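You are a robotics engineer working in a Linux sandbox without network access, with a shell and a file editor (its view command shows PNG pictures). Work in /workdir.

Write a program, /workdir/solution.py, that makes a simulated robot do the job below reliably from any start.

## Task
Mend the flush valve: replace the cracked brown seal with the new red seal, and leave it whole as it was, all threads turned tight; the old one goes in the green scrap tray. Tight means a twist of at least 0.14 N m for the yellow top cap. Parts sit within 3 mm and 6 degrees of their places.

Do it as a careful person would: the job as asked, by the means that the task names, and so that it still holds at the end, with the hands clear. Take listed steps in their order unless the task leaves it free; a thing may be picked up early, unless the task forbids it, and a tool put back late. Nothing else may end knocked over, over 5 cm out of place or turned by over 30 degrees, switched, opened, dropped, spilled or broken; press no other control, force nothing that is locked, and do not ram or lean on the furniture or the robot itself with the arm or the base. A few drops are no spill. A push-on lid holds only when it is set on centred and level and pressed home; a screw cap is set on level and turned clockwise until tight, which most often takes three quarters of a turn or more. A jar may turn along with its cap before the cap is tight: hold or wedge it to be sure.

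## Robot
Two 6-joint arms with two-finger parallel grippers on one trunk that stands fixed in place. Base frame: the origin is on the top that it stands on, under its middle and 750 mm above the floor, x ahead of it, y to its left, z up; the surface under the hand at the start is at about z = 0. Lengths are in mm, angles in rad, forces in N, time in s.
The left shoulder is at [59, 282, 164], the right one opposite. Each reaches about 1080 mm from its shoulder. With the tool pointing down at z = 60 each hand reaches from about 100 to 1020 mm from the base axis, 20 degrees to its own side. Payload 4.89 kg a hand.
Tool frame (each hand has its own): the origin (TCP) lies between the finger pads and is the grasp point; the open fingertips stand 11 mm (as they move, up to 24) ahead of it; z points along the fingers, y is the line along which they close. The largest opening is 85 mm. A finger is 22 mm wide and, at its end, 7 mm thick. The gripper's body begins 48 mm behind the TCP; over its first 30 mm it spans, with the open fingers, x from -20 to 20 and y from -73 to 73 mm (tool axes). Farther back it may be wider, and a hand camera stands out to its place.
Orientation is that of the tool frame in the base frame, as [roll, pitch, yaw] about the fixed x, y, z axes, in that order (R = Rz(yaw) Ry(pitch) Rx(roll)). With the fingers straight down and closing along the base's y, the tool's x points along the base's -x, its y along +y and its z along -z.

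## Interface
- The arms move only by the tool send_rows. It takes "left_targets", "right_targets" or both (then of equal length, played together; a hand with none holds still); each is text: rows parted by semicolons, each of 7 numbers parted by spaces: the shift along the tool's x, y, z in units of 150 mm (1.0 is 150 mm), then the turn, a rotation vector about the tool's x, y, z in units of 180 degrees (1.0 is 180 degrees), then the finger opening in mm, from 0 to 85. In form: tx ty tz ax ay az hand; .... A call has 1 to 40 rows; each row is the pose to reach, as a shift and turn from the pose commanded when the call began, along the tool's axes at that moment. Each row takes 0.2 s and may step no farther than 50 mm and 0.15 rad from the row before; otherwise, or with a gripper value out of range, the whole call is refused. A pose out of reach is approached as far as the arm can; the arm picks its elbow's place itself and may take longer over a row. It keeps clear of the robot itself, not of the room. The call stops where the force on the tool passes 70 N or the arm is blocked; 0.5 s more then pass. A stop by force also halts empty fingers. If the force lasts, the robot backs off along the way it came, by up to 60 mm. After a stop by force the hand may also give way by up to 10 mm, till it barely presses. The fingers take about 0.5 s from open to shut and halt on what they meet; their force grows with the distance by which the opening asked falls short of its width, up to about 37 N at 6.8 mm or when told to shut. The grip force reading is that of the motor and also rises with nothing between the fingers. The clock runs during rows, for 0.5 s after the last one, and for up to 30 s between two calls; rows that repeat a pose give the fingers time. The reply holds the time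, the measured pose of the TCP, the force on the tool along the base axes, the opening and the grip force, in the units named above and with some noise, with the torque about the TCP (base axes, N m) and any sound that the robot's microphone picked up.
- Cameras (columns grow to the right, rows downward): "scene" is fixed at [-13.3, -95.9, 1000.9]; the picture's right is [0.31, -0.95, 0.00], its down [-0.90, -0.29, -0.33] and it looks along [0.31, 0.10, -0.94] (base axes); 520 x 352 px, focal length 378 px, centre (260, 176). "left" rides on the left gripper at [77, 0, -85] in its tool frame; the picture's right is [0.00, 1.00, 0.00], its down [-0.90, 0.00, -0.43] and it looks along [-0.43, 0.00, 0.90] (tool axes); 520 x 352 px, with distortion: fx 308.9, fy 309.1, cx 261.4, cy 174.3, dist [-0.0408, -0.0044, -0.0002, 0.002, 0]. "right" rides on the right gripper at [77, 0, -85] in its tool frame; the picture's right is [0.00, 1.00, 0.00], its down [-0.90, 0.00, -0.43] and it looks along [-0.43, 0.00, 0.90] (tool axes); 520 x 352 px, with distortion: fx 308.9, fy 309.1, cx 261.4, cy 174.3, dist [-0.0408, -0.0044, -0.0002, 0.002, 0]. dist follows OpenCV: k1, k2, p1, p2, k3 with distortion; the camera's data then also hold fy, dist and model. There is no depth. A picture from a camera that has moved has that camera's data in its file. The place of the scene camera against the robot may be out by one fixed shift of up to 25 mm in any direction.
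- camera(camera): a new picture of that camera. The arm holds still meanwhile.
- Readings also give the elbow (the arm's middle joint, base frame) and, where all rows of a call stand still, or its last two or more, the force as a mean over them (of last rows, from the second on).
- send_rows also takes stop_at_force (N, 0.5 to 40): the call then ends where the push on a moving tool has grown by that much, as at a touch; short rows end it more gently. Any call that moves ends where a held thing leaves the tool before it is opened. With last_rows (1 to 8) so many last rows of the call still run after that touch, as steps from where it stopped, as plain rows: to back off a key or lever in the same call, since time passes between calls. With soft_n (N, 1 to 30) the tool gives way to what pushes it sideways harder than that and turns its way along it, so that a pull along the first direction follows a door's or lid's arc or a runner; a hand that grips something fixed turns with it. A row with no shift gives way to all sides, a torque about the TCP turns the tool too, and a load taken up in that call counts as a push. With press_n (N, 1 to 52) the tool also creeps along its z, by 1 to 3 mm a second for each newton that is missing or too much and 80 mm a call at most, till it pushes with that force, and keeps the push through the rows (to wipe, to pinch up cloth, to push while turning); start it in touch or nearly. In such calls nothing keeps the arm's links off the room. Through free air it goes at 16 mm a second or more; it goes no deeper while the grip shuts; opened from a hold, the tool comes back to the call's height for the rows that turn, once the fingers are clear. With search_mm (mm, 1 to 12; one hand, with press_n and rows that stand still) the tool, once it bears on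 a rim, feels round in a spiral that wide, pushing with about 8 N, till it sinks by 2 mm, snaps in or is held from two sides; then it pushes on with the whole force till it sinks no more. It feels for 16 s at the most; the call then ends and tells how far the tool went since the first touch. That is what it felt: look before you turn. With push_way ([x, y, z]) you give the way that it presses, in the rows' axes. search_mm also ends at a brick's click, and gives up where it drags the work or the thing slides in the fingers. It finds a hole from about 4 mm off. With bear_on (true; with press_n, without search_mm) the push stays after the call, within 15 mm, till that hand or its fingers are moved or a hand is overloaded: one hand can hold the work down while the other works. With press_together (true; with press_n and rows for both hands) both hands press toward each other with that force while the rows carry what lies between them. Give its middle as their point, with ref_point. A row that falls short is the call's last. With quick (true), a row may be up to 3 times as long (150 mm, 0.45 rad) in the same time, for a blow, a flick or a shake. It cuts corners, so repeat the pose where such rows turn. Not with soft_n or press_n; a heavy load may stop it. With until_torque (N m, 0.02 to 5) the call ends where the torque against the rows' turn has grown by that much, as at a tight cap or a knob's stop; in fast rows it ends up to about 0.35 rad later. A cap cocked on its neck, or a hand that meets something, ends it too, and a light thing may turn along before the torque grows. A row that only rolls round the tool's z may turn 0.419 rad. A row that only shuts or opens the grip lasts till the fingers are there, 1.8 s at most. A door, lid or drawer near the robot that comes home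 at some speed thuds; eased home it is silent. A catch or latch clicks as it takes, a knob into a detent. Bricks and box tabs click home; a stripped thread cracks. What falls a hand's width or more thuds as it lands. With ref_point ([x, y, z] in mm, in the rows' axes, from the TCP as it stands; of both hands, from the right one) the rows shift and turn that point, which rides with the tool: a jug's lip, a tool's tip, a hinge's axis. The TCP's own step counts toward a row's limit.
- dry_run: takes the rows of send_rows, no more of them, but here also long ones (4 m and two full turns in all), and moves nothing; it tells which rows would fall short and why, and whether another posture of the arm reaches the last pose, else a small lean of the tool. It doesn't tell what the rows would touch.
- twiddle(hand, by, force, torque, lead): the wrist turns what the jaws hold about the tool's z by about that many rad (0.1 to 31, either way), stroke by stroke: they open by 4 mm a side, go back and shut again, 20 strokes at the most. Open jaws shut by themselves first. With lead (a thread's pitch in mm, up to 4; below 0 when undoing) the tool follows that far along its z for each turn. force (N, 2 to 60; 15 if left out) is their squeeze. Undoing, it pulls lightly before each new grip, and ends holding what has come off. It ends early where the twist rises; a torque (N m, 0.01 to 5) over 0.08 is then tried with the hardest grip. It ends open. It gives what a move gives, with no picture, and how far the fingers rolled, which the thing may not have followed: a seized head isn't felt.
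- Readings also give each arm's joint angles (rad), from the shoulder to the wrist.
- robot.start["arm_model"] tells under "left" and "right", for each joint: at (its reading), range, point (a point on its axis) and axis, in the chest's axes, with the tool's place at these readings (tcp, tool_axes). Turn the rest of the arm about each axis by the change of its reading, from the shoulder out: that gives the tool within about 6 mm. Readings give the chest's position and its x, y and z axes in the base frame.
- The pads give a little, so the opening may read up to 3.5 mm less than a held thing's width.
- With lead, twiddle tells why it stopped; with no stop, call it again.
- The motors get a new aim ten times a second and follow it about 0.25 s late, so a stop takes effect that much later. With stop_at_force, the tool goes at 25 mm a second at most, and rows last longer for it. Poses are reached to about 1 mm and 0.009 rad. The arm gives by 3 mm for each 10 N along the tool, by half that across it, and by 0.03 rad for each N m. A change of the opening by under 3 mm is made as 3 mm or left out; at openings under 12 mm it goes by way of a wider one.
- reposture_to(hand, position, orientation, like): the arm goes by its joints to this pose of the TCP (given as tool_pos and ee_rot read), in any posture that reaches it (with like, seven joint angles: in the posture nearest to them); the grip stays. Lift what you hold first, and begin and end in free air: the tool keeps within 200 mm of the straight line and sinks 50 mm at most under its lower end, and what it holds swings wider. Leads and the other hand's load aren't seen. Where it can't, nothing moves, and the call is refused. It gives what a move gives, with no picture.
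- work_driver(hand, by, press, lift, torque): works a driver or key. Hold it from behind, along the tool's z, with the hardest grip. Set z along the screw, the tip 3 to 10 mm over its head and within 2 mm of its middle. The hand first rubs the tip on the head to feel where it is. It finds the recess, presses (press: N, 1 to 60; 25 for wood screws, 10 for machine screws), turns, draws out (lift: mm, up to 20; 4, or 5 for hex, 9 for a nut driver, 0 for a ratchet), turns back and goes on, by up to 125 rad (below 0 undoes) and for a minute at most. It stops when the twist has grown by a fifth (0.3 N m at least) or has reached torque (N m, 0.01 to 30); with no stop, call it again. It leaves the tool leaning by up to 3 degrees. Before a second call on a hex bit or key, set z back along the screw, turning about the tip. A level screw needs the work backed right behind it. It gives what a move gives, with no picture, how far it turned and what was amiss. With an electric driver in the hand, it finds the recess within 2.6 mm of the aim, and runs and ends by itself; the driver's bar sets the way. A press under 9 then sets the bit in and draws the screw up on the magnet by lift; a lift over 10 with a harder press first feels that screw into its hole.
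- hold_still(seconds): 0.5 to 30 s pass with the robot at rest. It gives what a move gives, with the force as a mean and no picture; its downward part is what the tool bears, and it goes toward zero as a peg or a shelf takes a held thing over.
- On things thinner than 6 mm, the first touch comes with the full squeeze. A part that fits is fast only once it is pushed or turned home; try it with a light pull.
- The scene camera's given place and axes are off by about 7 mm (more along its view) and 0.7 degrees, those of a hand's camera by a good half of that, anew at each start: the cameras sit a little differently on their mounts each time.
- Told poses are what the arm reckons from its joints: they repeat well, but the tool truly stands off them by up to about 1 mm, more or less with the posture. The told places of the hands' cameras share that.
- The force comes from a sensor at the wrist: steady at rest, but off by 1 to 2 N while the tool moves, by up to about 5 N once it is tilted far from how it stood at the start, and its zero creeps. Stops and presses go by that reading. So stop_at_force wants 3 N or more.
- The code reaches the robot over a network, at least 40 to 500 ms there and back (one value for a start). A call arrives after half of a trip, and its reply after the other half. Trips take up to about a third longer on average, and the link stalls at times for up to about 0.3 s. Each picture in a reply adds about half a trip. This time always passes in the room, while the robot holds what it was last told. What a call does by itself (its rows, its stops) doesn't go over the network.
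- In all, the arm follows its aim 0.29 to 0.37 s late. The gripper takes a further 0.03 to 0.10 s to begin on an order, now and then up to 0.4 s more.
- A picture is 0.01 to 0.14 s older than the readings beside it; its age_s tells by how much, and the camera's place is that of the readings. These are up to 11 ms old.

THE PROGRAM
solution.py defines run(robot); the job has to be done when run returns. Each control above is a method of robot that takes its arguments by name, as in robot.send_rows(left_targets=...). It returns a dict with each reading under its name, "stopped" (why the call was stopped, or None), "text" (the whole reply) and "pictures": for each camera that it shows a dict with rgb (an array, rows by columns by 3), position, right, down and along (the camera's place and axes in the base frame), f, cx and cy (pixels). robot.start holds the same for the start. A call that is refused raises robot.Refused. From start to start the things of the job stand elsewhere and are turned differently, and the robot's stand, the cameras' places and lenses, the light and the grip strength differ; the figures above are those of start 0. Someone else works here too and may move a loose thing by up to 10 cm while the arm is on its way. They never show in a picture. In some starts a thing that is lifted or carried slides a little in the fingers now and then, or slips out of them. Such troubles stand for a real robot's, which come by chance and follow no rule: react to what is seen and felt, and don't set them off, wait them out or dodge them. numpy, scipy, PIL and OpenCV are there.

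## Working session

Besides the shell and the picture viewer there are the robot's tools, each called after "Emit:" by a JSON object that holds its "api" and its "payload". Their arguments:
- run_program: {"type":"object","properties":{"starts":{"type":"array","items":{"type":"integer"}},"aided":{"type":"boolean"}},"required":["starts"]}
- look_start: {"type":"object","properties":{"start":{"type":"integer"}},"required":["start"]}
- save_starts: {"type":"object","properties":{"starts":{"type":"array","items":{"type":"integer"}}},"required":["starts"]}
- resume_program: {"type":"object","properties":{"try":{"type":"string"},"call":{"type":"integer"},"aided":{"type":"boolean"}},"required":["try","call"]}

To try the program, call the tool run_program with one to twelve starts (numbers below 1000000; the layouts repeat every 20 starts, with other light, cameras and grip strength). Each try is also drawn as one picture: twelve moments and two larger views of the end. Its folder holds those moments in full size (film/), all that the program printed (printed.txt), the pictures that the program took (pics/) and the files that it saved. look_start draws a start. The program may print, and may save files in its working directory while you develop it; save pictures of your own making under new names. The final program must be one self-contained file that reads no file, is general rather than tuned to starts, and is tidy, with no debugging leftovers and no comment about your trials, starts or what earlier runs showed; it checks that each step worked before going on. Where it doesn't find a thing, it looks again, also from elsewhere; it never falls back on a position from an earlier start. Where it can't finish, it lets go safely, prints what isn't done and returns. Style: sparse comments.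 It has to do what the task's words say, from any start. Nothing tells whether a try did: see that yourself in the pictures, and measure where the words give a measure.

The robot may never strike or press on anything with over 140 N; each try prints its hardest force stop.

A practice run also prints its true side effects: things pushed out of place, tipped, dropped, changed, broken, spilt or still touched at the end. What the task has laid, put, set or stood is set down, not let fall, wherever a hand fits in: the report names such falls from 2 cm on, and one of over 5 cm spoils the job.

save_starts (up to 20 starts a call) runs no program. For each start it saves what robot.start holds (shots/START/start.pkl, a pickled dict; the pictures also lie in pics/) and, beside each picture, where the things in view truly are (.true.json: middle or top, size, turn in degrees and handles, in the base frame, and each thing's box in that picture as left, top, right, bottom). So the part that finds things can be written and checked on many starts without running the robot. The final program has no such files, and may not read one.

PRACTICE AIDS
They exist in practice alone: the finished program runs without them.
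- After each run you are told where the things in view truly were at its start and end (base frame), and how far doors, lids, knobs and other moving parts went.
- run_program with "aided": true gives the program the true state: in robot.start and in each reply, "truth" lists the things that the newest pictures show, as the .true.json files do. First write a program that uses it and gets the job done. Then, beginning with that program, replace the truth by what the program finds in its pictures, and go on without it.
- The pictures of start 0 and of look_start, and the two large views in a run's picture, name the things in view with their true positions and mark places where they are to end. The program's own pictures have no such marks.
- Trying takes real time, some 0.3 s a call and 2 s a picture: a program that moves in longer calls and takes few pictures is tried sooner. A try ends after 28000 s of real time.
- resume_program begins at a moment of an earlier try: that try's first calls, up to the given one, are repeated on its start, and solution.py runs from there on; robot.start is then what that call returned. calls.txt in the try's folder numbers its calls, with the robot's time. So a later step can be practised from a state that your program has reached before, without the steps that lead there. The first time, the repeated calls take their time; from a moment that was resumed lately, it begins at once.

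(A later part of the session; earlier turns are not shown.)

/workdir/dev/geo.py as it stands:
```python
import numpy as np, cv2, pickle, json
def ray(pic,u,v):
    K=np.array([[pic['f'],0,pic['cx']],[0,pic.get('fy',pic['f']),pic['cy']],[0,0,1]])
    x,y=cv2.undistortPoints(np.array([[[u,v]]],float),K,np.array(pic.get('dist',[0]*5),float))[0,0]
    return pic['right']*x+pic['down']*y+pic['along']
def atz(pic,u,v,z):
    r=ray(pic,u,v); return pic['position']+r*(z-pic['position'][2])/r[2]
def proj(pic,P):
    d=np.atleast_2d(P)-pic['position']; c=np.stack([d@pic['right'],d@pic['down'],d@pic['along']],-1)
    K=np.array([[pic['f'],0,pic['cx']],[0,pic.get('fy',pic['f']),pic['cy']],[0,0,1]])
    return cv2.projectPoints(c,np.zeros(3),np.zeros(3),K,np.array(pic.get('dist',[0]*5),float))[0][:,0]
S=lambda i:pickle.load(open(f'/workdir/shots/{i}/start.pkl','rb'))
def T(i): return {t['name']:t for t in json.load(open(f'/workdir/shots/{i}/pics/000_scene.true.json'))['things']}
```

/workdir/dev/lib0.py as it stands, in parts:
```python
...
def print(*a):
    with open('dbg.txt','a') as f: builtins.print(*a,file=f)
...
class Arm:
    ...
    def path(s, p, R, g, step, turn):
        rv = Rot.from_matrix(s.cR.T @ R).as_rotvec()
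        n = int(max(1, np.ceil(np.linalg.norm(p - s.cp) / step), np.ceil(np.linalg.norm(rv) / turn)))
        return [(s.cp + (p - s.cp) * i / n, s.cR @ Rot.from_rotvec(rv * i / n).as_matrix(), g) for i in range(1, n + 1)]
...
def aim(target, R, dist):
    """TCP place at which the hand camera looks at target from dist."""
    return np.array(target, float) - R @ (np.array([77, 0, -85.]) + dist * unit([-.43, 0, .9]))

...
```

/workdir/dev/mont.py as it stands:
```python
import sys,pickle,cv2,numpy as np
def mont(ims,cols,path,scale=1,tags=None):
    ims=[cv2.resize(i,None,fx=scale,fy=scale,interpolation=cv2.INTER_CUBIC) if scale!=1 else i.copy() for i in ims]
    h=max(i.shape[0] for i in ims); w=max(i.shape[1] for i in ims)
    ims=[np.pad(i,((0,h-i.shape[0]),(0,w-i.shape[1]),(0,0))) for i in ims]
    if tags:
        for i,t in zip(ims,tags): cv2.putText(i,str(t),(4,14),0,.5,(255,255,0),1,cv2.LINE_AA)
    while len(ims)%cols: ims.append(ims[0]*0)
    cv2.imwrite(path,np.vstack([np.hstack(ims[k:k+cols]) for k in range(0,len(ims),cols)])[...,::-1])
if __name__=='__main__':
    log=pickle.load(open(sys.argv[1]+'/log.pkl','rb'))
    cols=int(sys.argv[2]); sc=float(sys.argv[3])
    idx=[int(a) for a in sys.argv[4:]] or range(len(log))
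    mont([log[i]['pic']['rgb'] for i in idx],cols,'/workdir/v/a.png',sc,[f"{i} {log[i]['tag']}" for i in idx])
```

```bash
cd /workdir; for i in 2 19; do echo == $i; head -12 runs/007_start$i/dbg.txt | cut -c1-220; done; for i in 7 10; do echo == $i; cut -c1-170 runs/007_start$i/dbg.txt | grep -v "changed by as much"; done
```

```text
== 2
  TEXT []
  TEXT []
  TEXT ['fingers rolled: 0.0', 'strokes: 0', 'stopped: the jaws are shut, and hold nothing']
[263.5 140.9 279.7] 0.0
    yellow top cap [255.0, 195.0, 190.0] -90.0 0
[369.9 205.1  45.4] 0.0
    yellow top cap [247.0, 194.0, 192.0] -89.0 3
  TEXT ["stopped in row 1 (right hand): the force on the tool changed by as much as was asked; the commanded pose now lies on the row's line, as far along as the tool got"]
    grey lift tube [253.0, 195.0, 128.0] -90.0 0
  TEXT []
  TEXT []
  TEXT []
== 19
  TEXT ['head pan, tilt: [0.234, 1.093]']
  TEXT ['head pan, tilt: [0.234, 1.093]']
  TEXT ['head pan, tilt: [0.234, 1.093]', 'fingers rolled: 0.0', 'strokes: 0', 'stopped: the jaws are shut, and hold nothing']
[161.8  32.  276.4] 0.0
    yellow top cap [155.0, 45.0, 190.0] -90.0 0
[269.9  55.3  44.9] 0.0
    yellow top cap [147.0, 44.0, 192.0] -89.0 3
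  TEXT ['head pan, tilt: [0.234, 1.093]', "stopped in row 1 (right hand): the force on the tool changed by as much as was asked; the commanded pose now lies on the row's line, as far along as the tool got"]
    grey lift tube [154.0, 46.0, 128.0] -90.0 0
  TEXT ['head pan, tilt: [0.234, 1.093]']
  TEXT ['head pan, tilt: [0.234, 1.093]']
  TEXT ['head pan, tilt: [0.234, 1.093]']
== 7
  TEXT ['fingers rolled: -12.933', 'strokes: 6']
  TEXT ['fingers rolled: -6.283', 'strokes: 3', 'stopped: it has come off its thread and is still held']
[304.1  94.6 236.8] 36.0
    yellow top cap [304.0, 94.0, 224.0] 90.0 1
[420.3 104.7  44.8] 36.0
    yellow top cap [420.0, 105.0, 32.0] 91.0 1
    grey lift tube [304.0, 95.0, 128.0] -90.0 0
[301.6  94.3 302.8] 22.1
    grey lift tube [303.0, 94.0, 245.0] -90.0 0
[413.7   4.7 130.2] 22.1
    grey lift tube [415.0, 5.0, 73.0] -90.0 0
    cracked brown seal [304.0, 95.0, 75.0] -88.0 0
[204.2] right gripold: p=[310.2  97.6  86.5] f=[ 1.5 -0.9  1. ] tq=[ 0.07  0.14 -0.1 ] w=53.7 gf=26.2 q=[0.803, 0.576, 0.0, 1.468, 1.515, 1.382, -2.824] stop=None
[304.05649058  95.08860374 209.97537475] 53.7
    cracked brown seal [304.0, 95.0, 210.0] -88.0 2
    green scrap tray [290.0, 260.0, 21.0] -90.0 0
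[289.61104956 259.8         44.77537475] 53.7
    cracked brown seal [289.0, 260.0, 45.0] -113.0 2
[218.5] right tray: p=[296.8 259.9  34.7] f=[ 1.7 -0.4  2.3] tq=[ 0.01  0.17 -0.04] w=53.7 gf=26.1 q=[0.904, 0.834, 0.0, 1.196, 1.663, 1.141, -2.318] stop=stopped in row 
    new red seal [275.0, -95.0, 25.0] -90.0 0
    new red seal [275.0, -95.0, 25.0] -90.0 0
    new red seal [275.0, -95.0, 25.0] -90.0 0
[237.4] right gripnew: p=[282.4 -95.6  37.2] f=[ 1.5 -1.2  1. ] tq=[ 0.11  0.16 -0.1 ] w=54.1 gf=26.3 q=[0.461, 0.243, 0.0, 2.143, 1.876, 1.332, -2.744] stop=None
[275.81104956 -95.          85.97537475] 54.1
    new red seal [275.0, -95.0, 85.0] -90.0 2
    flush valve body [305.0, 76.0, 103.0] -89.0 0
b [305.  95.   0.]
[305.55649058  95.48860374 214.77537475] 54.1
    new red seal [305.0, 95.0, 214.0] -65.0 2
[255.5] right seated: p=[311.4  97.4  86.9] f=[ 1.6 -0.3  1.1] tq=[ 0.06  0.12 -0.04] w=54.1 gf=26.7 q=[0.799, 0.576, 0.0, 1.466, 1.511, 1.379, -2.831] stop=stopped in ro
    grey lift tube [415.0, 5.0, 58.0] -90.0 0
    grey lift tube [415.0, 5.0, 58.0] -90.0 0
[414.9   5.1 158.6] 22.1
    grey lift tube [414.0, 5.0, 100.0] -90.0 0
[305.2  95.  303.2] 22.1
    grey lift tube [305.0, 95.0, 245.0] -90.0 0
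[296.0] right tubeon: p=[305.6  95.3 185.6] f=[ 1.3 -0.4  0.4] tq=[ 0.03  0.18 -0.01] w=22.1 gf=27.2 q=[0.888, 0.22, 0.0, 1.747, 1.969, 1.569, 0.888] stop=stopped in row 
    yellow top cap [420.0, 105.0, 19.0] 91.0 0
    yellow top cap [420.0, 105.0, 19.0] 91.0 0
[419.6 104.7  78.7] 36.0
    yellow top cap [420.0, 105.0, 65.0] 91.0 1
[305.1  95.4 235. ] 36.0
    yellow top cap [305.0, 96.0, 221.0] 91.0 1
[321.3] right capon: p=[304.8  95.6 215.3] f=[-0.5 -0.7 -0.2] tq=[-0.01  0.03  0.02] w=36.0 gf=27.0 q=[0.888, 0.194, 0.0, 1.7, 1.897, 1.567, 0.888] stop=stopped in row 1 
    yellow top cap [305.0, 96.0, 202.0] 91.0 1
  TEXT ['fingers rolled: 17.453', 'strokes: 7']
[390.1] right : p=[304.9  95.6 207.3] f=[-0.6 -0.7 -0.6] tq=[ 0.08 -0.09 -0.03] w=54.1 gf=0.1 q=[0.895, 0.204, 0.0, 1.707, 1.909, 1.581, 2.63] stop=None
    yellow top cap [305.0, 95.0, 192.0] 171.0 0
  TEXT ['fingers rolled: 3.246', 'strokes: 4', 'stopped: the twist at the wrist rose to the torque asked for']
[428.0] right : p=[304.4  95.8 206.7] f=[ 0.6 -0.5 -1.2] tq=[ 0.07  0.1  -0.02] w=54.1 gf=0.1 q=[0.892, 0.204, 0.0, 1.709, 1.909, 1.571, -0.25] stop=the twist at the wris
    yellow top cap [304.0, 96.0, 190.0] -10.0 0
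== 10
  TEXT ['fingers rolled: -12.933', 'strokes: 6']
  TEXT ['fingers rolled: -6.283', 'strokes: 3', 'stopped: it has come off its thread and is still held']
[305.8  45.5 236.9] 36.0
    yellow top cap [306.0, 46.0, 224.0] 91.0 0
[420.3  55.2  44.7] 36.0
    yellow top cap [421.0, 55.0, 32.0] 91.0 0
    grey lift tube [303.0, 45.0, 128.0] -89.0 0
  TEXT ['stopped in row 7 (right hand): the held thing left the tool; the commanded pose is now the measured one']
[300.7  45.8 302. ] 0.0
    grey lift tube [304.0, 46.0, 128.0] -97.0 0
[415.2 -44.9 129.7] 0.0
    grey lift tube [304.0, 46.0, 128.0] -97.0 0
    cracked brown seal [304.0, 46.0, 75.0] -91.0 0
[179.2] right gripold: p=[312.2  49.4  88.2] f=[2.8 1.5 7.3] tq=[-0.16  0.09  0.12] w=53.5 gf=40.1 q=[0.745, 0.487, 0.0, 1.604, 1.557, 1.405, -2.882] stop=None
[303.85649058  45.48860374 209.87537475] 53.5
    cracked brown seal [301.0, 45.0, 207.0] -91.0 0
    green scrap tray [290.0, 210.0, 21.0] -90.0 0
[289.91104956 209.4         44.97537475] 53.5
    cracked brown seal [287.0, 210.0, 42.0] -116.0 0
[188.8] right tray: p=[296.4 209.2  34.3] f=[-1.4  1.5  1. ] tq=[-0.19 -0.12  0.07] w=53.5 gf=39.9 q=[0.86, 0.738, 0.0, 1.372, 1.723, 1.159, -2.365] stop=stopped in row 1
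    new red seal [275.0, -145.0, 25.0] -90.0 0
    new red seal [275.0, -145.0, 25.0] -90.0 0
    new red seal [275.0, -145.0, 25.0] -90.0 0
[203.1] right gripnew: p=[ 281.2 -144.5   36. ] f=[-1.3  1.   0.3] tq=[-0.12 -0.12  0.06] w=53.5 gf=39.6 q=[0.363, 0.176, 0.0, 2.229, 1.878, 1.382, -2.833] stop=None
[ 274.11104956 -144.6          84.97537475] 53.5
    new red seal [275.0, -144.0, 85.0] -90.0 2
    flush valve body [305.0, 26.0, 103.0] -89.0 0
b [305.  45.   0.]
[304.95649058  46.08860374 214.77537475] 53.5
    new red seal [305.0, 46.0, 215.0] -66.0 2
[216.5] right seated: p=[311.1  48.6  86.2] f=[-1.4  1.2  1.7] tq=[-0.19 -0.12  0.11] w=53.5 gf=39.5 q=[0.745, 0.49, 0.0, 1.606, 1.557, 1.405, -2.869] stop=stopped in row
    grey lift tube [286.0, 210.0, 68.0] -122.0 0
    grey lift tube [286.0, 210.0, 68.0] -122.0 0
[285.8 210.2 168.1] 22.1
    grey lift tube [286.0, 210.0, 111.0] -123.0 0
[304.8  45.  303. ] 22.1
    grey lift tube [305.0, 45.0, 245.0] -123.0 0
[249.1] right tubeon: p=[304.7  45.4 185. ] f=[-0.7  0.1  1.5] tq=[-0.02 -0.11  0.  ] w=22.1 gf=40.0 q=[0.829, 0.117, 0.0, 1.871, 1.99, 1.569, 0.829] stop=stopped in row 
    yellow top cap [421.0, 55.0, 19.0] 91.0 0
    yellow top cap [421.0, 55.0, 19.0] 91.0 0
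[421.   55.1  78.6] 36.0
    yellow top cap [421.0, 55.0, 65.0] 91.0 1
[305.   44.5 234.9] 36.0
    yellow top cap [305.0, 45.0, 222.0] 91.0 1
[267.1] right capon: p=[305.2  45.1 215.1] f=[-1.6  0.9  1. ] tq=[-0.01 -0.11  0.  ] w=36.0 gf=39.6 q=[0.826, 0.091, 0.0, 1.819, 1.909, 1.566, 0.827] stop=stopped in row 
    yellow top cap [305.0, 45.0, 202.0] 91.0 1
  TEXT ['fingers rolled: 17.453', 'strokes: 7']
[335.6] right : p=[304.6  45.3 207.4] f=[-1.1  0.3  0.2] tq=[-0.05 -0.15  0.  ] w=53.5 gf=0.0 q=[0.831, 0.093, 0.0, 1.84, 1.943, 1.573, 2.564] stop=None
    yellow top cap [304.0, 46.0, 192.0] 177.0 0
  TEXT ['fingers rolled: 3.229', 'strokes: 4', 'stopped: the twist at the wrist rose to the torque asked for']
[371.7] right : p=[304.2  44.8 206.5] f=[-0.8  0.3  0.1] tq=[-0.05 -0.11  0.  ] w=52.8 gf=0.1 q=[0.831, 0.093, 0.0, 1.843, 1.946, 1.573, -0.243] stop=the twist at the wri
    yellow top cap [304.0, 46.0, 190.0] -3.0 0
```

```bash
cd /workdir; python3 - <<'EOF'
import sys; sys.path.insert(0,'dev')
from mont import *
import glob
ims=[]
for i in (2,19):
    f=sorted(glob.glob(f'runs/007_start{i}/film/*'))
    print(f[:5])
    ims+=[cv2.imread(x)[...,::-1] for x in (f[1],f[2],f[3])]
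    log=pickle.load(open(f'runs/007_start{i}/log.pkl','rb'))
    print([(l['tag'],l['p']) for l in log[:5]])
mont(ims,3,'v/a.png')
s=pickle.load(open('shots/19/start.pkl','rb')); print(s.keys(), s['arm_model'].keys())
EOF
```

```text
['runs/007_start2/film/00_0s.png', 'runs/007_start2/film/01_14s.png', 'runs/007_start2/film/02_28s.png', 'runs/007_start2/film/03_40s.png', 'runs/007_start2/film/04_46s.png']
[('above', array([263.1, 140.2, 261.4])), ('above270', array([263.5, 140. , 261.3])), ('above360', array([263.5, 140.1, 261.6])), ('above100', array([263.7, 139.9, 261.4])), ('atcap', array([263.5, 141.3, 259.9]))]
['runs/007_start19/film/00_0s.png', 'runs/007_start19/film/01_5s.png', 'runs/007_start19/film/02_14s.png', 'runs/007_start19/film/03_31s.png', 'runs/007_start19/film/04_36s.png']
[('above', array([161.8,  31.4, 260.1])), ('above270', array([162.1,  31.3, 260.1])), ('above360', array([162.1,  31.4, 259.6])), ('above100', array([162.4,  31.4, 259.9])), ('atcap', array([162. ,  32.5, 256.7]))]
dict_keys(['stopped', 'text', 'time_s', 'left_tool_pos', 'left_ee_rot', 'left_contact_force', 'left_ft_torque', 'left_width', 'left_gripper_force', 'left_joint angles', 'left_elbow', 'right_tool_pos', 'right_ee_rot', 'right_contact_force', 'right_ft_torque', 'right_width', 'right_gripper_force', 'right_joint angles', 'right_elbow', 'chest position', 'chest axes', 'head pan, tilt', 'pictures', 'arm_model']) dict_keys(['left', 'right'])
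```

View /workdir/v/a.png

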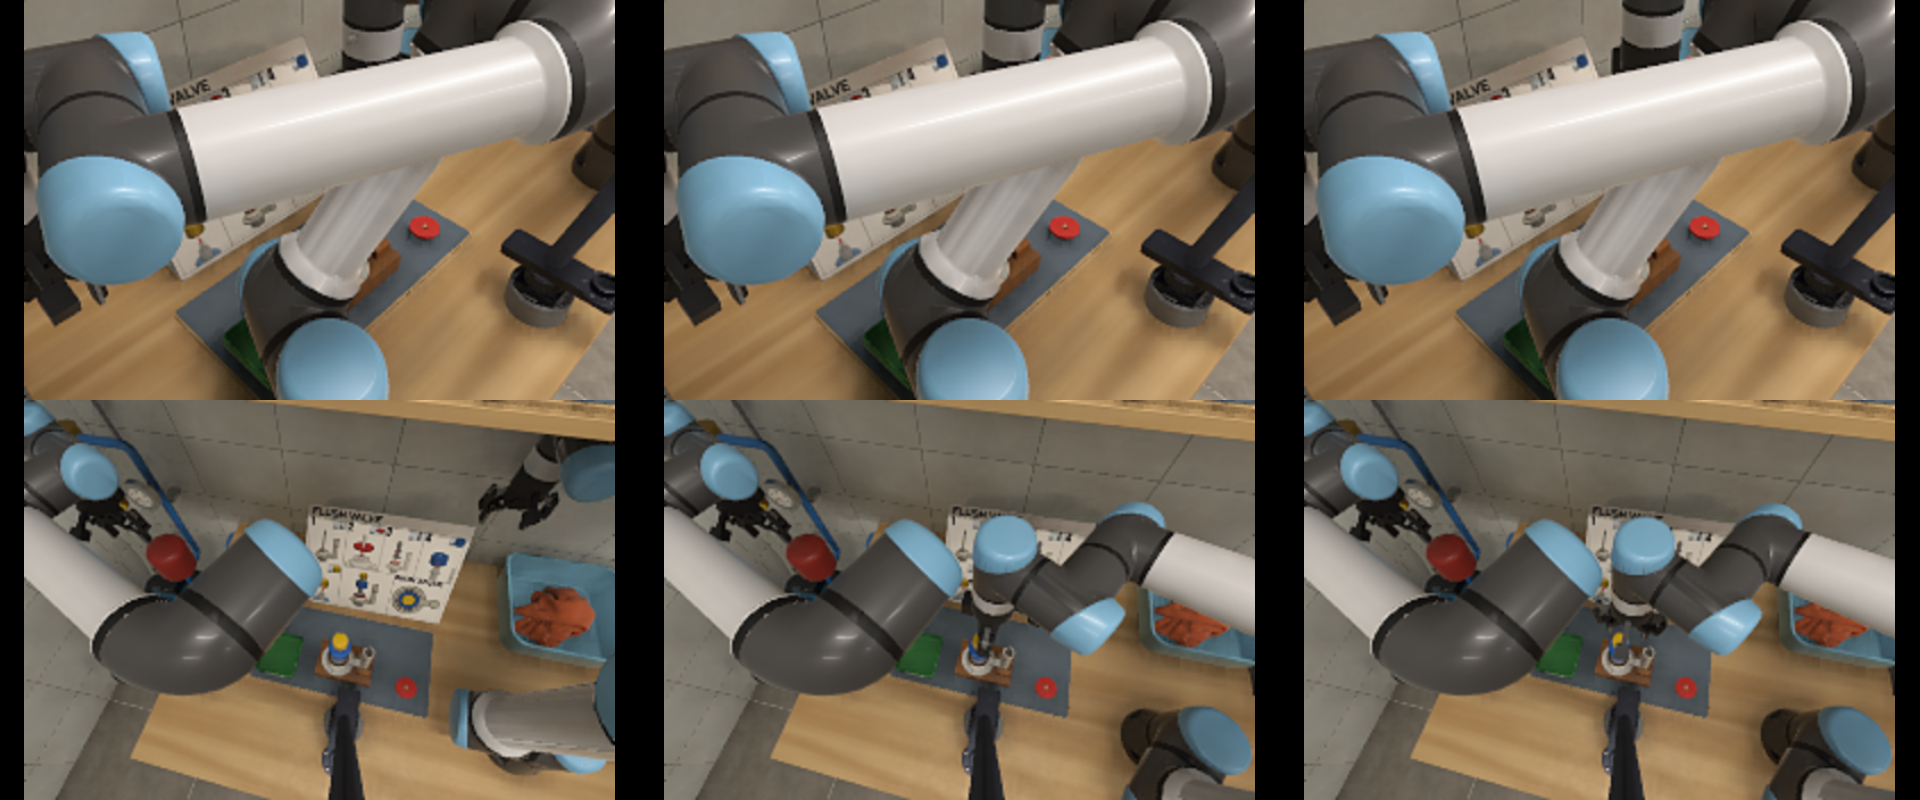

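```bash
cd /workdir/dev; cat > p1_head.py <<'EOF'
"""Mend the flush valve: swap its cracked seal for the new one and screw it together again.

One arm does the work. Lengths are in mm, angles in rad, forces in N. A part's pose is the
middle of its underside (its foot) and its axis.
"""
import itertools
from dataclasses import dataclass, field

import cv2
import numpy as np
from scipy.optimize import least_squares
from scipy.spatial.transform import Rotation

X, Y, Z = np.eye(3)


class Trouble(Exception):
    """A step did not go as planned."""


class Slipped(Trouble):
    """The held part left the fingers."""


def unit(v):
    return v / np.linalg.norm(v, axis=-1, keepdims=True)


def turn(vector):
    return Rotation.from_rotvec(vector).as_matrix()


def wrap(angle):
    return (angle + np.pi) % (2 * np.pi) - np.pi


def heading(v):
    return np.arctan2(v[..., 1], v[..., 0])


def towards(angle):
    return np.array([np.cos(angle), np.sin(angle), 0.0])


def at_height(point, z):
    return np.array([point[0], point[1], z], float)


def apart(a, b):
    """Distance as seen from above."""
    return float(np.hypot(a[0] - b[0], a[1] - b[1]))


def angle_between(a, b):
    return float(np.arctan2(np.linalg.norm(np.cross(a, b)), a @ b))


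def swing(a, b):
    """The least turn that takes direction a to direction b."""
    normal = np.cross(a, b)
    return turn(normal / max(np.linalg.norm(normal), 1e-9) * angle_between(a, b))


def tool(azimuth, lean=0.0):
    """Tool axes: fingers down, camera toward the azimuth, wrist leaning to the camera's side."""
    return turn(azimuth * Z) @ turn(lean * Y) @ np.diag([1.0, -1.0, -1.0])


def fingertip(width):
    """How far the fingertips stand ahead of the TCP at this opening."""
    return 24 - 13 * (width / 85) ** 2.4

EOF
cat > p2_motion.py <<'EOF'

# ---------------------------------------------------------------- room and arm

def balls_along(a, b, radius, count):
    """Balls (x, y, z, radius) strung from a to b; a and b may be stacks of points."""
    line = np.linspace(a, b, count, axis=-2)
    return np.concatenate([line, np.full(line.shape[:-1] + (1,), float(radius))], -1)


def gap(a, b):
    """The least gap between two sets of balls, for each set of a stack."""
    between = np.linalg.norm(a[..., :, None, :3] - b[..., None, :, :3], axis=-1)
    return (between - a[..., :, None, 3] - b[..., None, :, 3]).min((-2, -1))


def depth(beyond):
    return np.linalg.norm(np.maximum(beyond, 0), axis=-1) + np.minimum(beyond.max(-1), 0)


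def box(origin, yaw, low, high):
    """Distance function of an upright box, given in a frame at origin that is turned by yaw."""
    axes = turn(yaw * Z)

    def distance(points):
        local = (points - origin) @ axes
        return depth(np.maximum(low - local, local - high))
    return distance


def cylinder(foot, axis, radius, low, high):
    def distance(points):
        along = (points - foot) @ axis
        across = np.linalg.norm(points - foot - along[..., None] * axis, axis=-1)
        return depth(np.stack([across - radius, np.maximum(low - along, along - high)], -1))
    return distance


def hand_balls(width):
    """The gripper and its camera in the tool frame."""
    tip = fingertip(width)
    balls = [balls_along((0, -53, -68), (0, 53, -68), 20, 7),
             balls_along((0, 0, -115), (0, 0, -160), 40, 3),
             balls_along((82, 0, -96), (35, 0, -125), 28, 3)]
    for side in (-1, 1):
        for back, radius in ((3.5, 3.5), (10, 4), (18, 5), (27, 6.5), (37, 8)):
            y = side * (width / 2 + radius)
            balls.append(balls_along((radius - 11, y, tip - back), (11 - radius, y, tip - back), radius, 3))
        balls.append(balls_along((0, side * (width / 2 + 11), tip - 50), (0, side * 52, -60), 15, 3))
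    return np.concatenate(balls)


MAST = np.concatenate([balls_along((0, 0, 25), (0, 0, 85), 55, 2),
                       balls_along((15, 0, 115), (-80, 0, 115), 36, 4),
                       balls_along((-15, 0, 120), (-170, 0, 800), 28, 14)])


class Arm:
    """Moves one arm, and knows where its links are for a given pose of the tool."""

    def __init__(self, robot, side):
        self.robot, self.side = robot, side
        self.hand = 1 if side == "left" else -1
        model = robot.start["arm_model"][side]
        points = np.array(model["point"]) + robot.start["chest position"]
        self.shoulder = points[0]
        self.range = np.array(model["range"])
        self.inset, self.wrist_inset, self.wrist = (
            np.linalg.norm(points[b] - points[a]) for a, b in ((0, 1), (4, 5), (5, 6)))
        self.grip = 85.0
        self.holding = False
        self.read(robot.start)
        self.anchor()

    def read(self, reply):
        self.reply = reply
        self.p = np.array(reply[self.side + "_tool_pos"])
        self.R = Rotation.from_euler("xyz", reply[self.side + "_ee_rot"]).as_matrix()
        self.force = np.array(reply[self.side + "_contact_force"])
        self.torque = np.array(reply[self.side + "_ft_torque"])
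        self.width = reply[self.side + "_width"]
        self.roll = reply[self.side + "_joint angles"][6]

    def anchor(self):
        self.aim_p, self.aim_R = self.p.copy(), self.R.copy()
EOF
python3 - <<'EOF'
from geo import *
np.set_printoptions(precision=2,suppress=True,linewidth=200)
for i in (0,3,10,16):
  s=S(i)
  for side in ('left','right'):
    m=s['arm_model'][side]; P=np.array(m['point']); A=np.array(m['axis']); tcp=np.array(m['tcp']); z=np.array(m['tool_axes'])[2]
    n=A[1]; perp=lambda v: np.linalg.norm(v-(v@n)*n)
    print(i,side,P[0],[round((P[k]-P[0])@n,1) for k in (1,3,4,5,6)],round(perp(P[3]-P[1]),1),round(perp(P[4]-P[3]),1),round((P[6]-P[5])@A[5],1),round((tcp-P[5])@z,1))
EOF
```

```text
0 left [ 60. 420.   0.] [np.float64(-138.0), np.float64(-7.0), np.float64(-7.0), np.float64(-134.0), np.float64(-134.0)] 425.0 392.0 99.9 242.1
0 right [  60. -420.    0.] [np.float64(138.0), np.float64(7.0), np.float64(7.0), np.float64(134.0), np.float64(134.1)] 425.0 391.9 -99.9 242.1
3 left [ 60. 420.   0.] [np.float64(-138.0), np.float64(-7.0), np.float64(-7.0), np.float64(-134.0), np.float64(-133.9)] 425.1 392.0 100.0 242.1
3 right [  60. -420.    0.] [np.float64(138.0), np.float64(7.0), np.float64(7.0), np.float64(134.0), np.float64(134.1)] 425.0 392.0 -100.0 242.0
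10 left [ 60. 420.   0.] [np.float64(-138.0), np.float64(-7.0), np.float64(-7.0), np.float64(-134.1), np.float64(-134.1)] 425.0 392.0 100.1 242.1
10 right [  60. -420.    0.] [np.float64(138.0), np.float64(7.0), np.float64(7.0), np.float64(133.9), np.float64(133.9)] 425.0 392.0 -100.0 242.1
16 left [ 60. 420.   0.] [np.float64(-138.0), np.float64(-7.0), np.float64(-7.0), np.float64(-134.0), np.float64(-134.1)] 425.0 391.9 100.0 242.1
16 right [  60. -420.    0.] [np.float64(138.0), np.float64(7.0), np.float64(7.0), np.float64(134.0), np.float64(134.0)] 425.0 392.0 -100.0 242.0
```

```bash
cd /workdir/dev; python3 - <<'EOF'
s=open('p2_motion.py').read()
s=s[:s.index('class Arm:')]
s+='''class Arm:
    """Moves one arm, and knows where its links are for a given pose of the tool."""

    UPPER_ARM, FOREARM, WRIST, HAND = 425.0, 392.0, 100.0, 242.0
    UPPER_INSET, FOREARM_INSET, WRIST_INSET = 138.0, 7.0, 134.0

    def __init__(self, robot, side):
        self.robot, self.side = robot, side
        self.sign = 1 if side == "left" else -1
        model = robot.start["arm_model"][side]
        self.shoulder = np.add(model["point"][0], robot.start["chest position"])
        self.limits = np.array(model["range"])[[1, 3, 4, 6]]
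        self.grip = 85.0
        self.read(robot.start)
        self.anchor()

    def read(self, reply):
        self.stopped = reply["stopped"] or ""
        self.p = np.array(reply[self.side + "_tool_pos"])
        self.R = Rotation.from_euler("xyz", reply[self.side + "_ee_rot"]).as_matrix()
        self.force = np.array(reply[self.side + "_contact_force"])
        self.torque = np.array(reply[self.side + "_ft_torque"])
        self.width = reply[self.side + "_width"]

    def anchor(self):
        self.aim = (self.p.copy(), self.R.copy())

    def body(self, poses, width):
        """Along a path of tool poses: balls of the inner arm, the forearm, and the wrist and hand;
        and the room that the joints have left."""
        p, R = (np.array(column) for column in zip(*poses))
        z = R[:, :, 2]
        wrist3 = p - self.HAND * z
        out = wrist3 - self.shoulder
        reach = np.hypot(out[:, 0], out[:, 1])
        pan = heading(out) + self.sign * np.arcsin(np.minimum(self.WRIST_INSET / reach, 1))
        ahead = np.stack([np.cos(pan), np.sin(pan), 0 * pan], -1)
        inward = self.sign * np.cross(ahead, Z)
        link = self.sign * unit(np.cross(inward, z))
        wrist2 = wrist3 - self.WRIST * link
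        wrist1 = wrist2 - (self.WRIST_INSET - self.FOREARM_INSET) * inward
        far, high = ((wrist1 - self.shoulder) * ahead).sum(-1), wrist1[:, 2] - self.shoulder[2]
        a, b = self.UPPER_ARM, self.FOREARM
        bend = np.arccos(np.clip((far ** 2 + high ** 2 - a * a - b * b) / (2 * a * b), -1, 1))
        lift = np.arctan2(far, high) - np.arctan2(b * np.sin(bend), a + b * np.cos(bend))
        pitch = lift + bend + np.arctan2(link[:, 2], (link * ahead).sum(-1))
        x = R[:, :, 0]
        roll = np.unwrap(self.sign * np.arctan2((np.cross(link, x) * z).sum(-1), -(link * x).sum(-1)))
        joints = np.stack([lift, bend, pitch, roll], -1)
        spare = np.minimum(joints - self.limits[:, 0], self.limits[:, 1] - joints).min(-1)
        unsingular = np.minimum(0.93 - np.abs((inward * z).sum(-1)), reach / self.WRIST_INSET - 1.25)

        shoulder = self.shoulder + 0 * p
        elbow = shoulder + a * (np.sin(lift)[:, None] * ahead + np.cos(lift)[:, None] * Z)
        upper, fore = self.UPPER_INSET * inward, self.FOREARM_INSET * inward
        inner = [balls_along(shoulder - 130 * Z, shoulder, 68, 3),
                 balls_along(shoulder, shoulder + 1.1 * upper, 63, 4),
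                 balls_along(shoulder + upper, elbow + upper, 54, 9)]
        middle = [balls_along(elbow + 1.1 * upper, elbow, 61, 4), balls_along(elbow + fore, wrist1, 45, 9)]
        outer = [balls_along(wrist1 - 15 * inward, wrist2, 45, 4),
                 balls_along(wrist2 - 15 * link, wrist3, 44, 4),
                 balls_along(wrist3 - 15 * z, wrist3 + 60 * z, 42, 3),
                 placed(hand_balls(width), p, R)]
        inner, middle, outer = (np.concatenate(balls, 1) for balls in (inner, middle, outer))
        return inner, middle, outer, 200 * np.minimum(spare, unsingular)

    def line(self, start, end, step, long_way=False):
        """Poses after start up to end on a straight line; the turn about the vertical may go the long way."""
        (p0, R0), (p1, R1) = start, end
        spin = wrap(heading(R1[:, 1]) - heading(R0[:, 1]))
        if long_way:
            spin -= np.copysign(2 * np.pi, spin)
        rest = Rotation.from_matrix(R0.T @ turn(-spin * Z) @ R1).as_rotvec()
        count = int(np.ceil(max(1, np.linalg.norm(p1 - p0) / step, (abs(spin) + np.linalg.norm(rest)) / 0.14)))
        return [(p0 + (p1 - p0) * t, turn(spin * t * Z) @ R0 @ turn(rest * t))
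                for t in np.linspace(0, 1, count + 1)[1:]]

    def rows(self, poses):
        p0, R0 = self.aim
        rows = [(*(R0.T @ (p - p0) / 150), *(Rotation.from_matrix(R0.T @ R).as_rotvec() / np.pi), self.grip)
                for p, R in poses]
        return {self.side + "_targets": ";".join(" ".join(f"{v:.5f}" for v in row) for row in rows)}

    def send(self, poses, **options):
        """Play the poses. True if they ran out, False if the call was stopped."""
        for first in range(0, len(poses), 40):
            part = poses[first:first + 40]
            self.read(self.robot.send_rows(**self.rows(part), **options))
            self.aim = part[-1]
            if self.stopped or "press_n" in options:
                self.anchor()
            if "left the tool" in self.stopped:
                raise Slipped("the part slipped out of the fingers")
            if self.stopped:
                return False
        return True

    def follow(self, poses):
        """Play a path through free air, and come to rest at its end."""
        if not self.send(poses + poses[-1:] * 2):
            raise Trouble("the arm was stopped on its way")
        if np.linalg.norm(self.p - poses[-1][0]) > 6 or np.trace(self.R.T @ poses[-1][1]) < 2.997:
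            self.anchor()
            raise Trouble("the arm fell short")

    def move(self, p=None, R=None, step=25.0):
        end = (self.aim[0] if p is None else p, self.aim[1] if R is None else R)
        self.follow(self.line(self.aim, end, step))

    def shift(self, by, step=15.0):
        self.move(self.aim[0] + by, step=step)

    def move_exactly(self, p, R):
        self.move(p, R, step=12.0)
        if np.linalg.norm(self.p - p) > 0.5 or np.trace(self.R.T @ R) < 2.99996:
            self.anchor()
            self.move(p, R)

    def fingers(self, width):
        self.grip = width
        self.send([self.aim] * 3)

    def feel(self, by, force):
        """Move by so much until something is met. True if something was."""
        end = (self.aim[0] + by, self.aim[1])
        return not self.send(self.line(self.aim, end, 4.0), stop_at_force=force)

    def twiddle(self, **options):
        self.read(self.robot.twiddle(hand=self.side, **options))
        self.anchor()
'''
s=s.replace('''def gap(a, b):''','''def placed(balls, p, R):
    """Balls that ride with the tool, for each pose of a stack."""
    points = p[:, None] + balls[:, :3] @ R.transpose(0, 2, 1)
    return np.concatenate([points, np.broadcast_to(balls[:, 3:], points.shape[:2] + (1,))], -1)


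def gap(a, b):''')
open('p2_motion.py','w').write(s)
EOF
cat > t1.py <<'EOF'
exec(open('p1_head.py').read()+open('p2_motion.py').read())
from geo import S
class Rb: start=S(0)
for side,p,R in (('left',[295.3,117.4,273.6],tool(np.radians(-120),np.radians(-65))),('right',[260.1,48.2,86.1],tool(np.radians(25),np.radians(32))),('left',[255,45,260],tool(np.radians(270)))):
    a=Arm(Rb,side); i,m,o,sp=a.body([(np.array(p,float),R)],70); print(m[0,4,:3].round(),m[0,-1,:3].round(),sp/200,o.shape)
for i in range(0,20,3):
    s=S(i)
    for side in ('left','right'):
        pic=s['pictures'][side]; R=Rotation.from_euler('xyz',s[side+'_ee_rot']).as_matrix()
        print(i,side,(R.T@(pic['position']-s[side+'_tool_pos'])).round(1),(R.T@pic['along']).round(4),pic['f'],pic['cx'],pic['cy'],pic['dist'][0])
EOF
python3 t1.py
```

```text
[-38. 407. 577.] [333. 430. 452.] [0.17498383] (1, 60, 4)
[ 178. -287.  550.] [408. -48. 342.] [0.22954205] (1, 60, 4)
[ -5. 473. 581.] [271. 206. 502.] [0.71468175] (1, 60, 4)
0 left [ 76.9  -0.2 -84.5] [-4.289e-01  6.000e-04  9.034e-01] 308.9 261.4 174.3 -0.0408
0 right [ 77.3  -0.6 -84.4] [-4.296e-01 -3.000e-04  9.030e-01] 308.9 261.4 174.3 -0.0408
3 left [ 76.7  -0.2 -84.6] [-4.292e-01 -1.000e-04  9.033e-01] 308.9 261.4 174.3 -0.0408
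3 right [ 76.7   0.4 -84.4] [-0.431   0.0012  0.9023] 308.9 261.4 174.3 -0.0408
6 left [ 77.   -0.  -84.8] [-0.4314 -0.001   0.9022] 308.9 261.4 174.3 -0.0408
6 right [ 76.9  -0.9 -84.5] [-4.309e-01 -1.000e-04  9.024e-01] 308.9 261.4 174.3 -0.0408
9 left [ 76.9   0.1 -84.5] [-4.302e-01 -6.000e-04  9.028e-01] 308.9 261.4 174.3 -0.0408
9 right [ 77.1  -0.6 -84.5] [-4.303e-01 -3.000e-04  9.027e-01] 308.9 261.4 174.3 -0.0408
12 left [ 77.4   0.1 -84.3] [-4.309e-01  5.000e-04  9.024e-01] 308.9 261.4 174.3 -0.0408
12 right [ 77.7  -0.2 -84.3] [-0.4303  0.0011  0.9026] 308.9 261.4 174.3 -0.0408
15 left [ 76.7  -0.2 -84.4] [-4.304e-01 -7.000e-04  9.026e-01] 308.9 261.4 174.3 -0.0408
15 right [ 75.9  -0.1 -84.1] [-0.4305 -0.      0.9026] 308.9 261.4 174.3 -0.0408
18 left [ 76.4  -0.1 -84.6] [-0.4297  0.0017  0.903 ] 308.9 261.4 174.3 -0.0408
18 right [ 76.4   0.3 -84.7] [-0.4289  0.001   0.9034] 308.9 261.4 174.3 -0.0408
```

```bash
cd /workdir; python3 - <<'EOF'
import sys; sys.path.insert(0,'dev')
from mont import *; from geo import *
log=pickle.load(open('runs/005_start0/log.pkl','rb')); l4=pickle.load(open('runs/004_start0/log.pkl','rb'))
c=lambda im,x0,x1,y0,y1,s:cv2.resize(np.ascontiguousarray(im[y0:y1,x0:x1][::-1,::-1]),None,fx=s,fy=s,interpolation=cv2.INTER_CUBIC)
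g=lambda im:(255*(im/255.)**.7).astype(np.uint8)
mont([g(c(log[13]['pic']['rgb'],120,380,90,290,3)),g(c(log[22]['pic']['rgb'],150,410,0,290,2.07)),g(c(log[9]['pic']['rgb'],170,340,100,300,3)),g(c(log[5]['pic']['rgb'],170,340,100,300,3))],2,'v/a.png')
EOF
```

```text
(no output)
```

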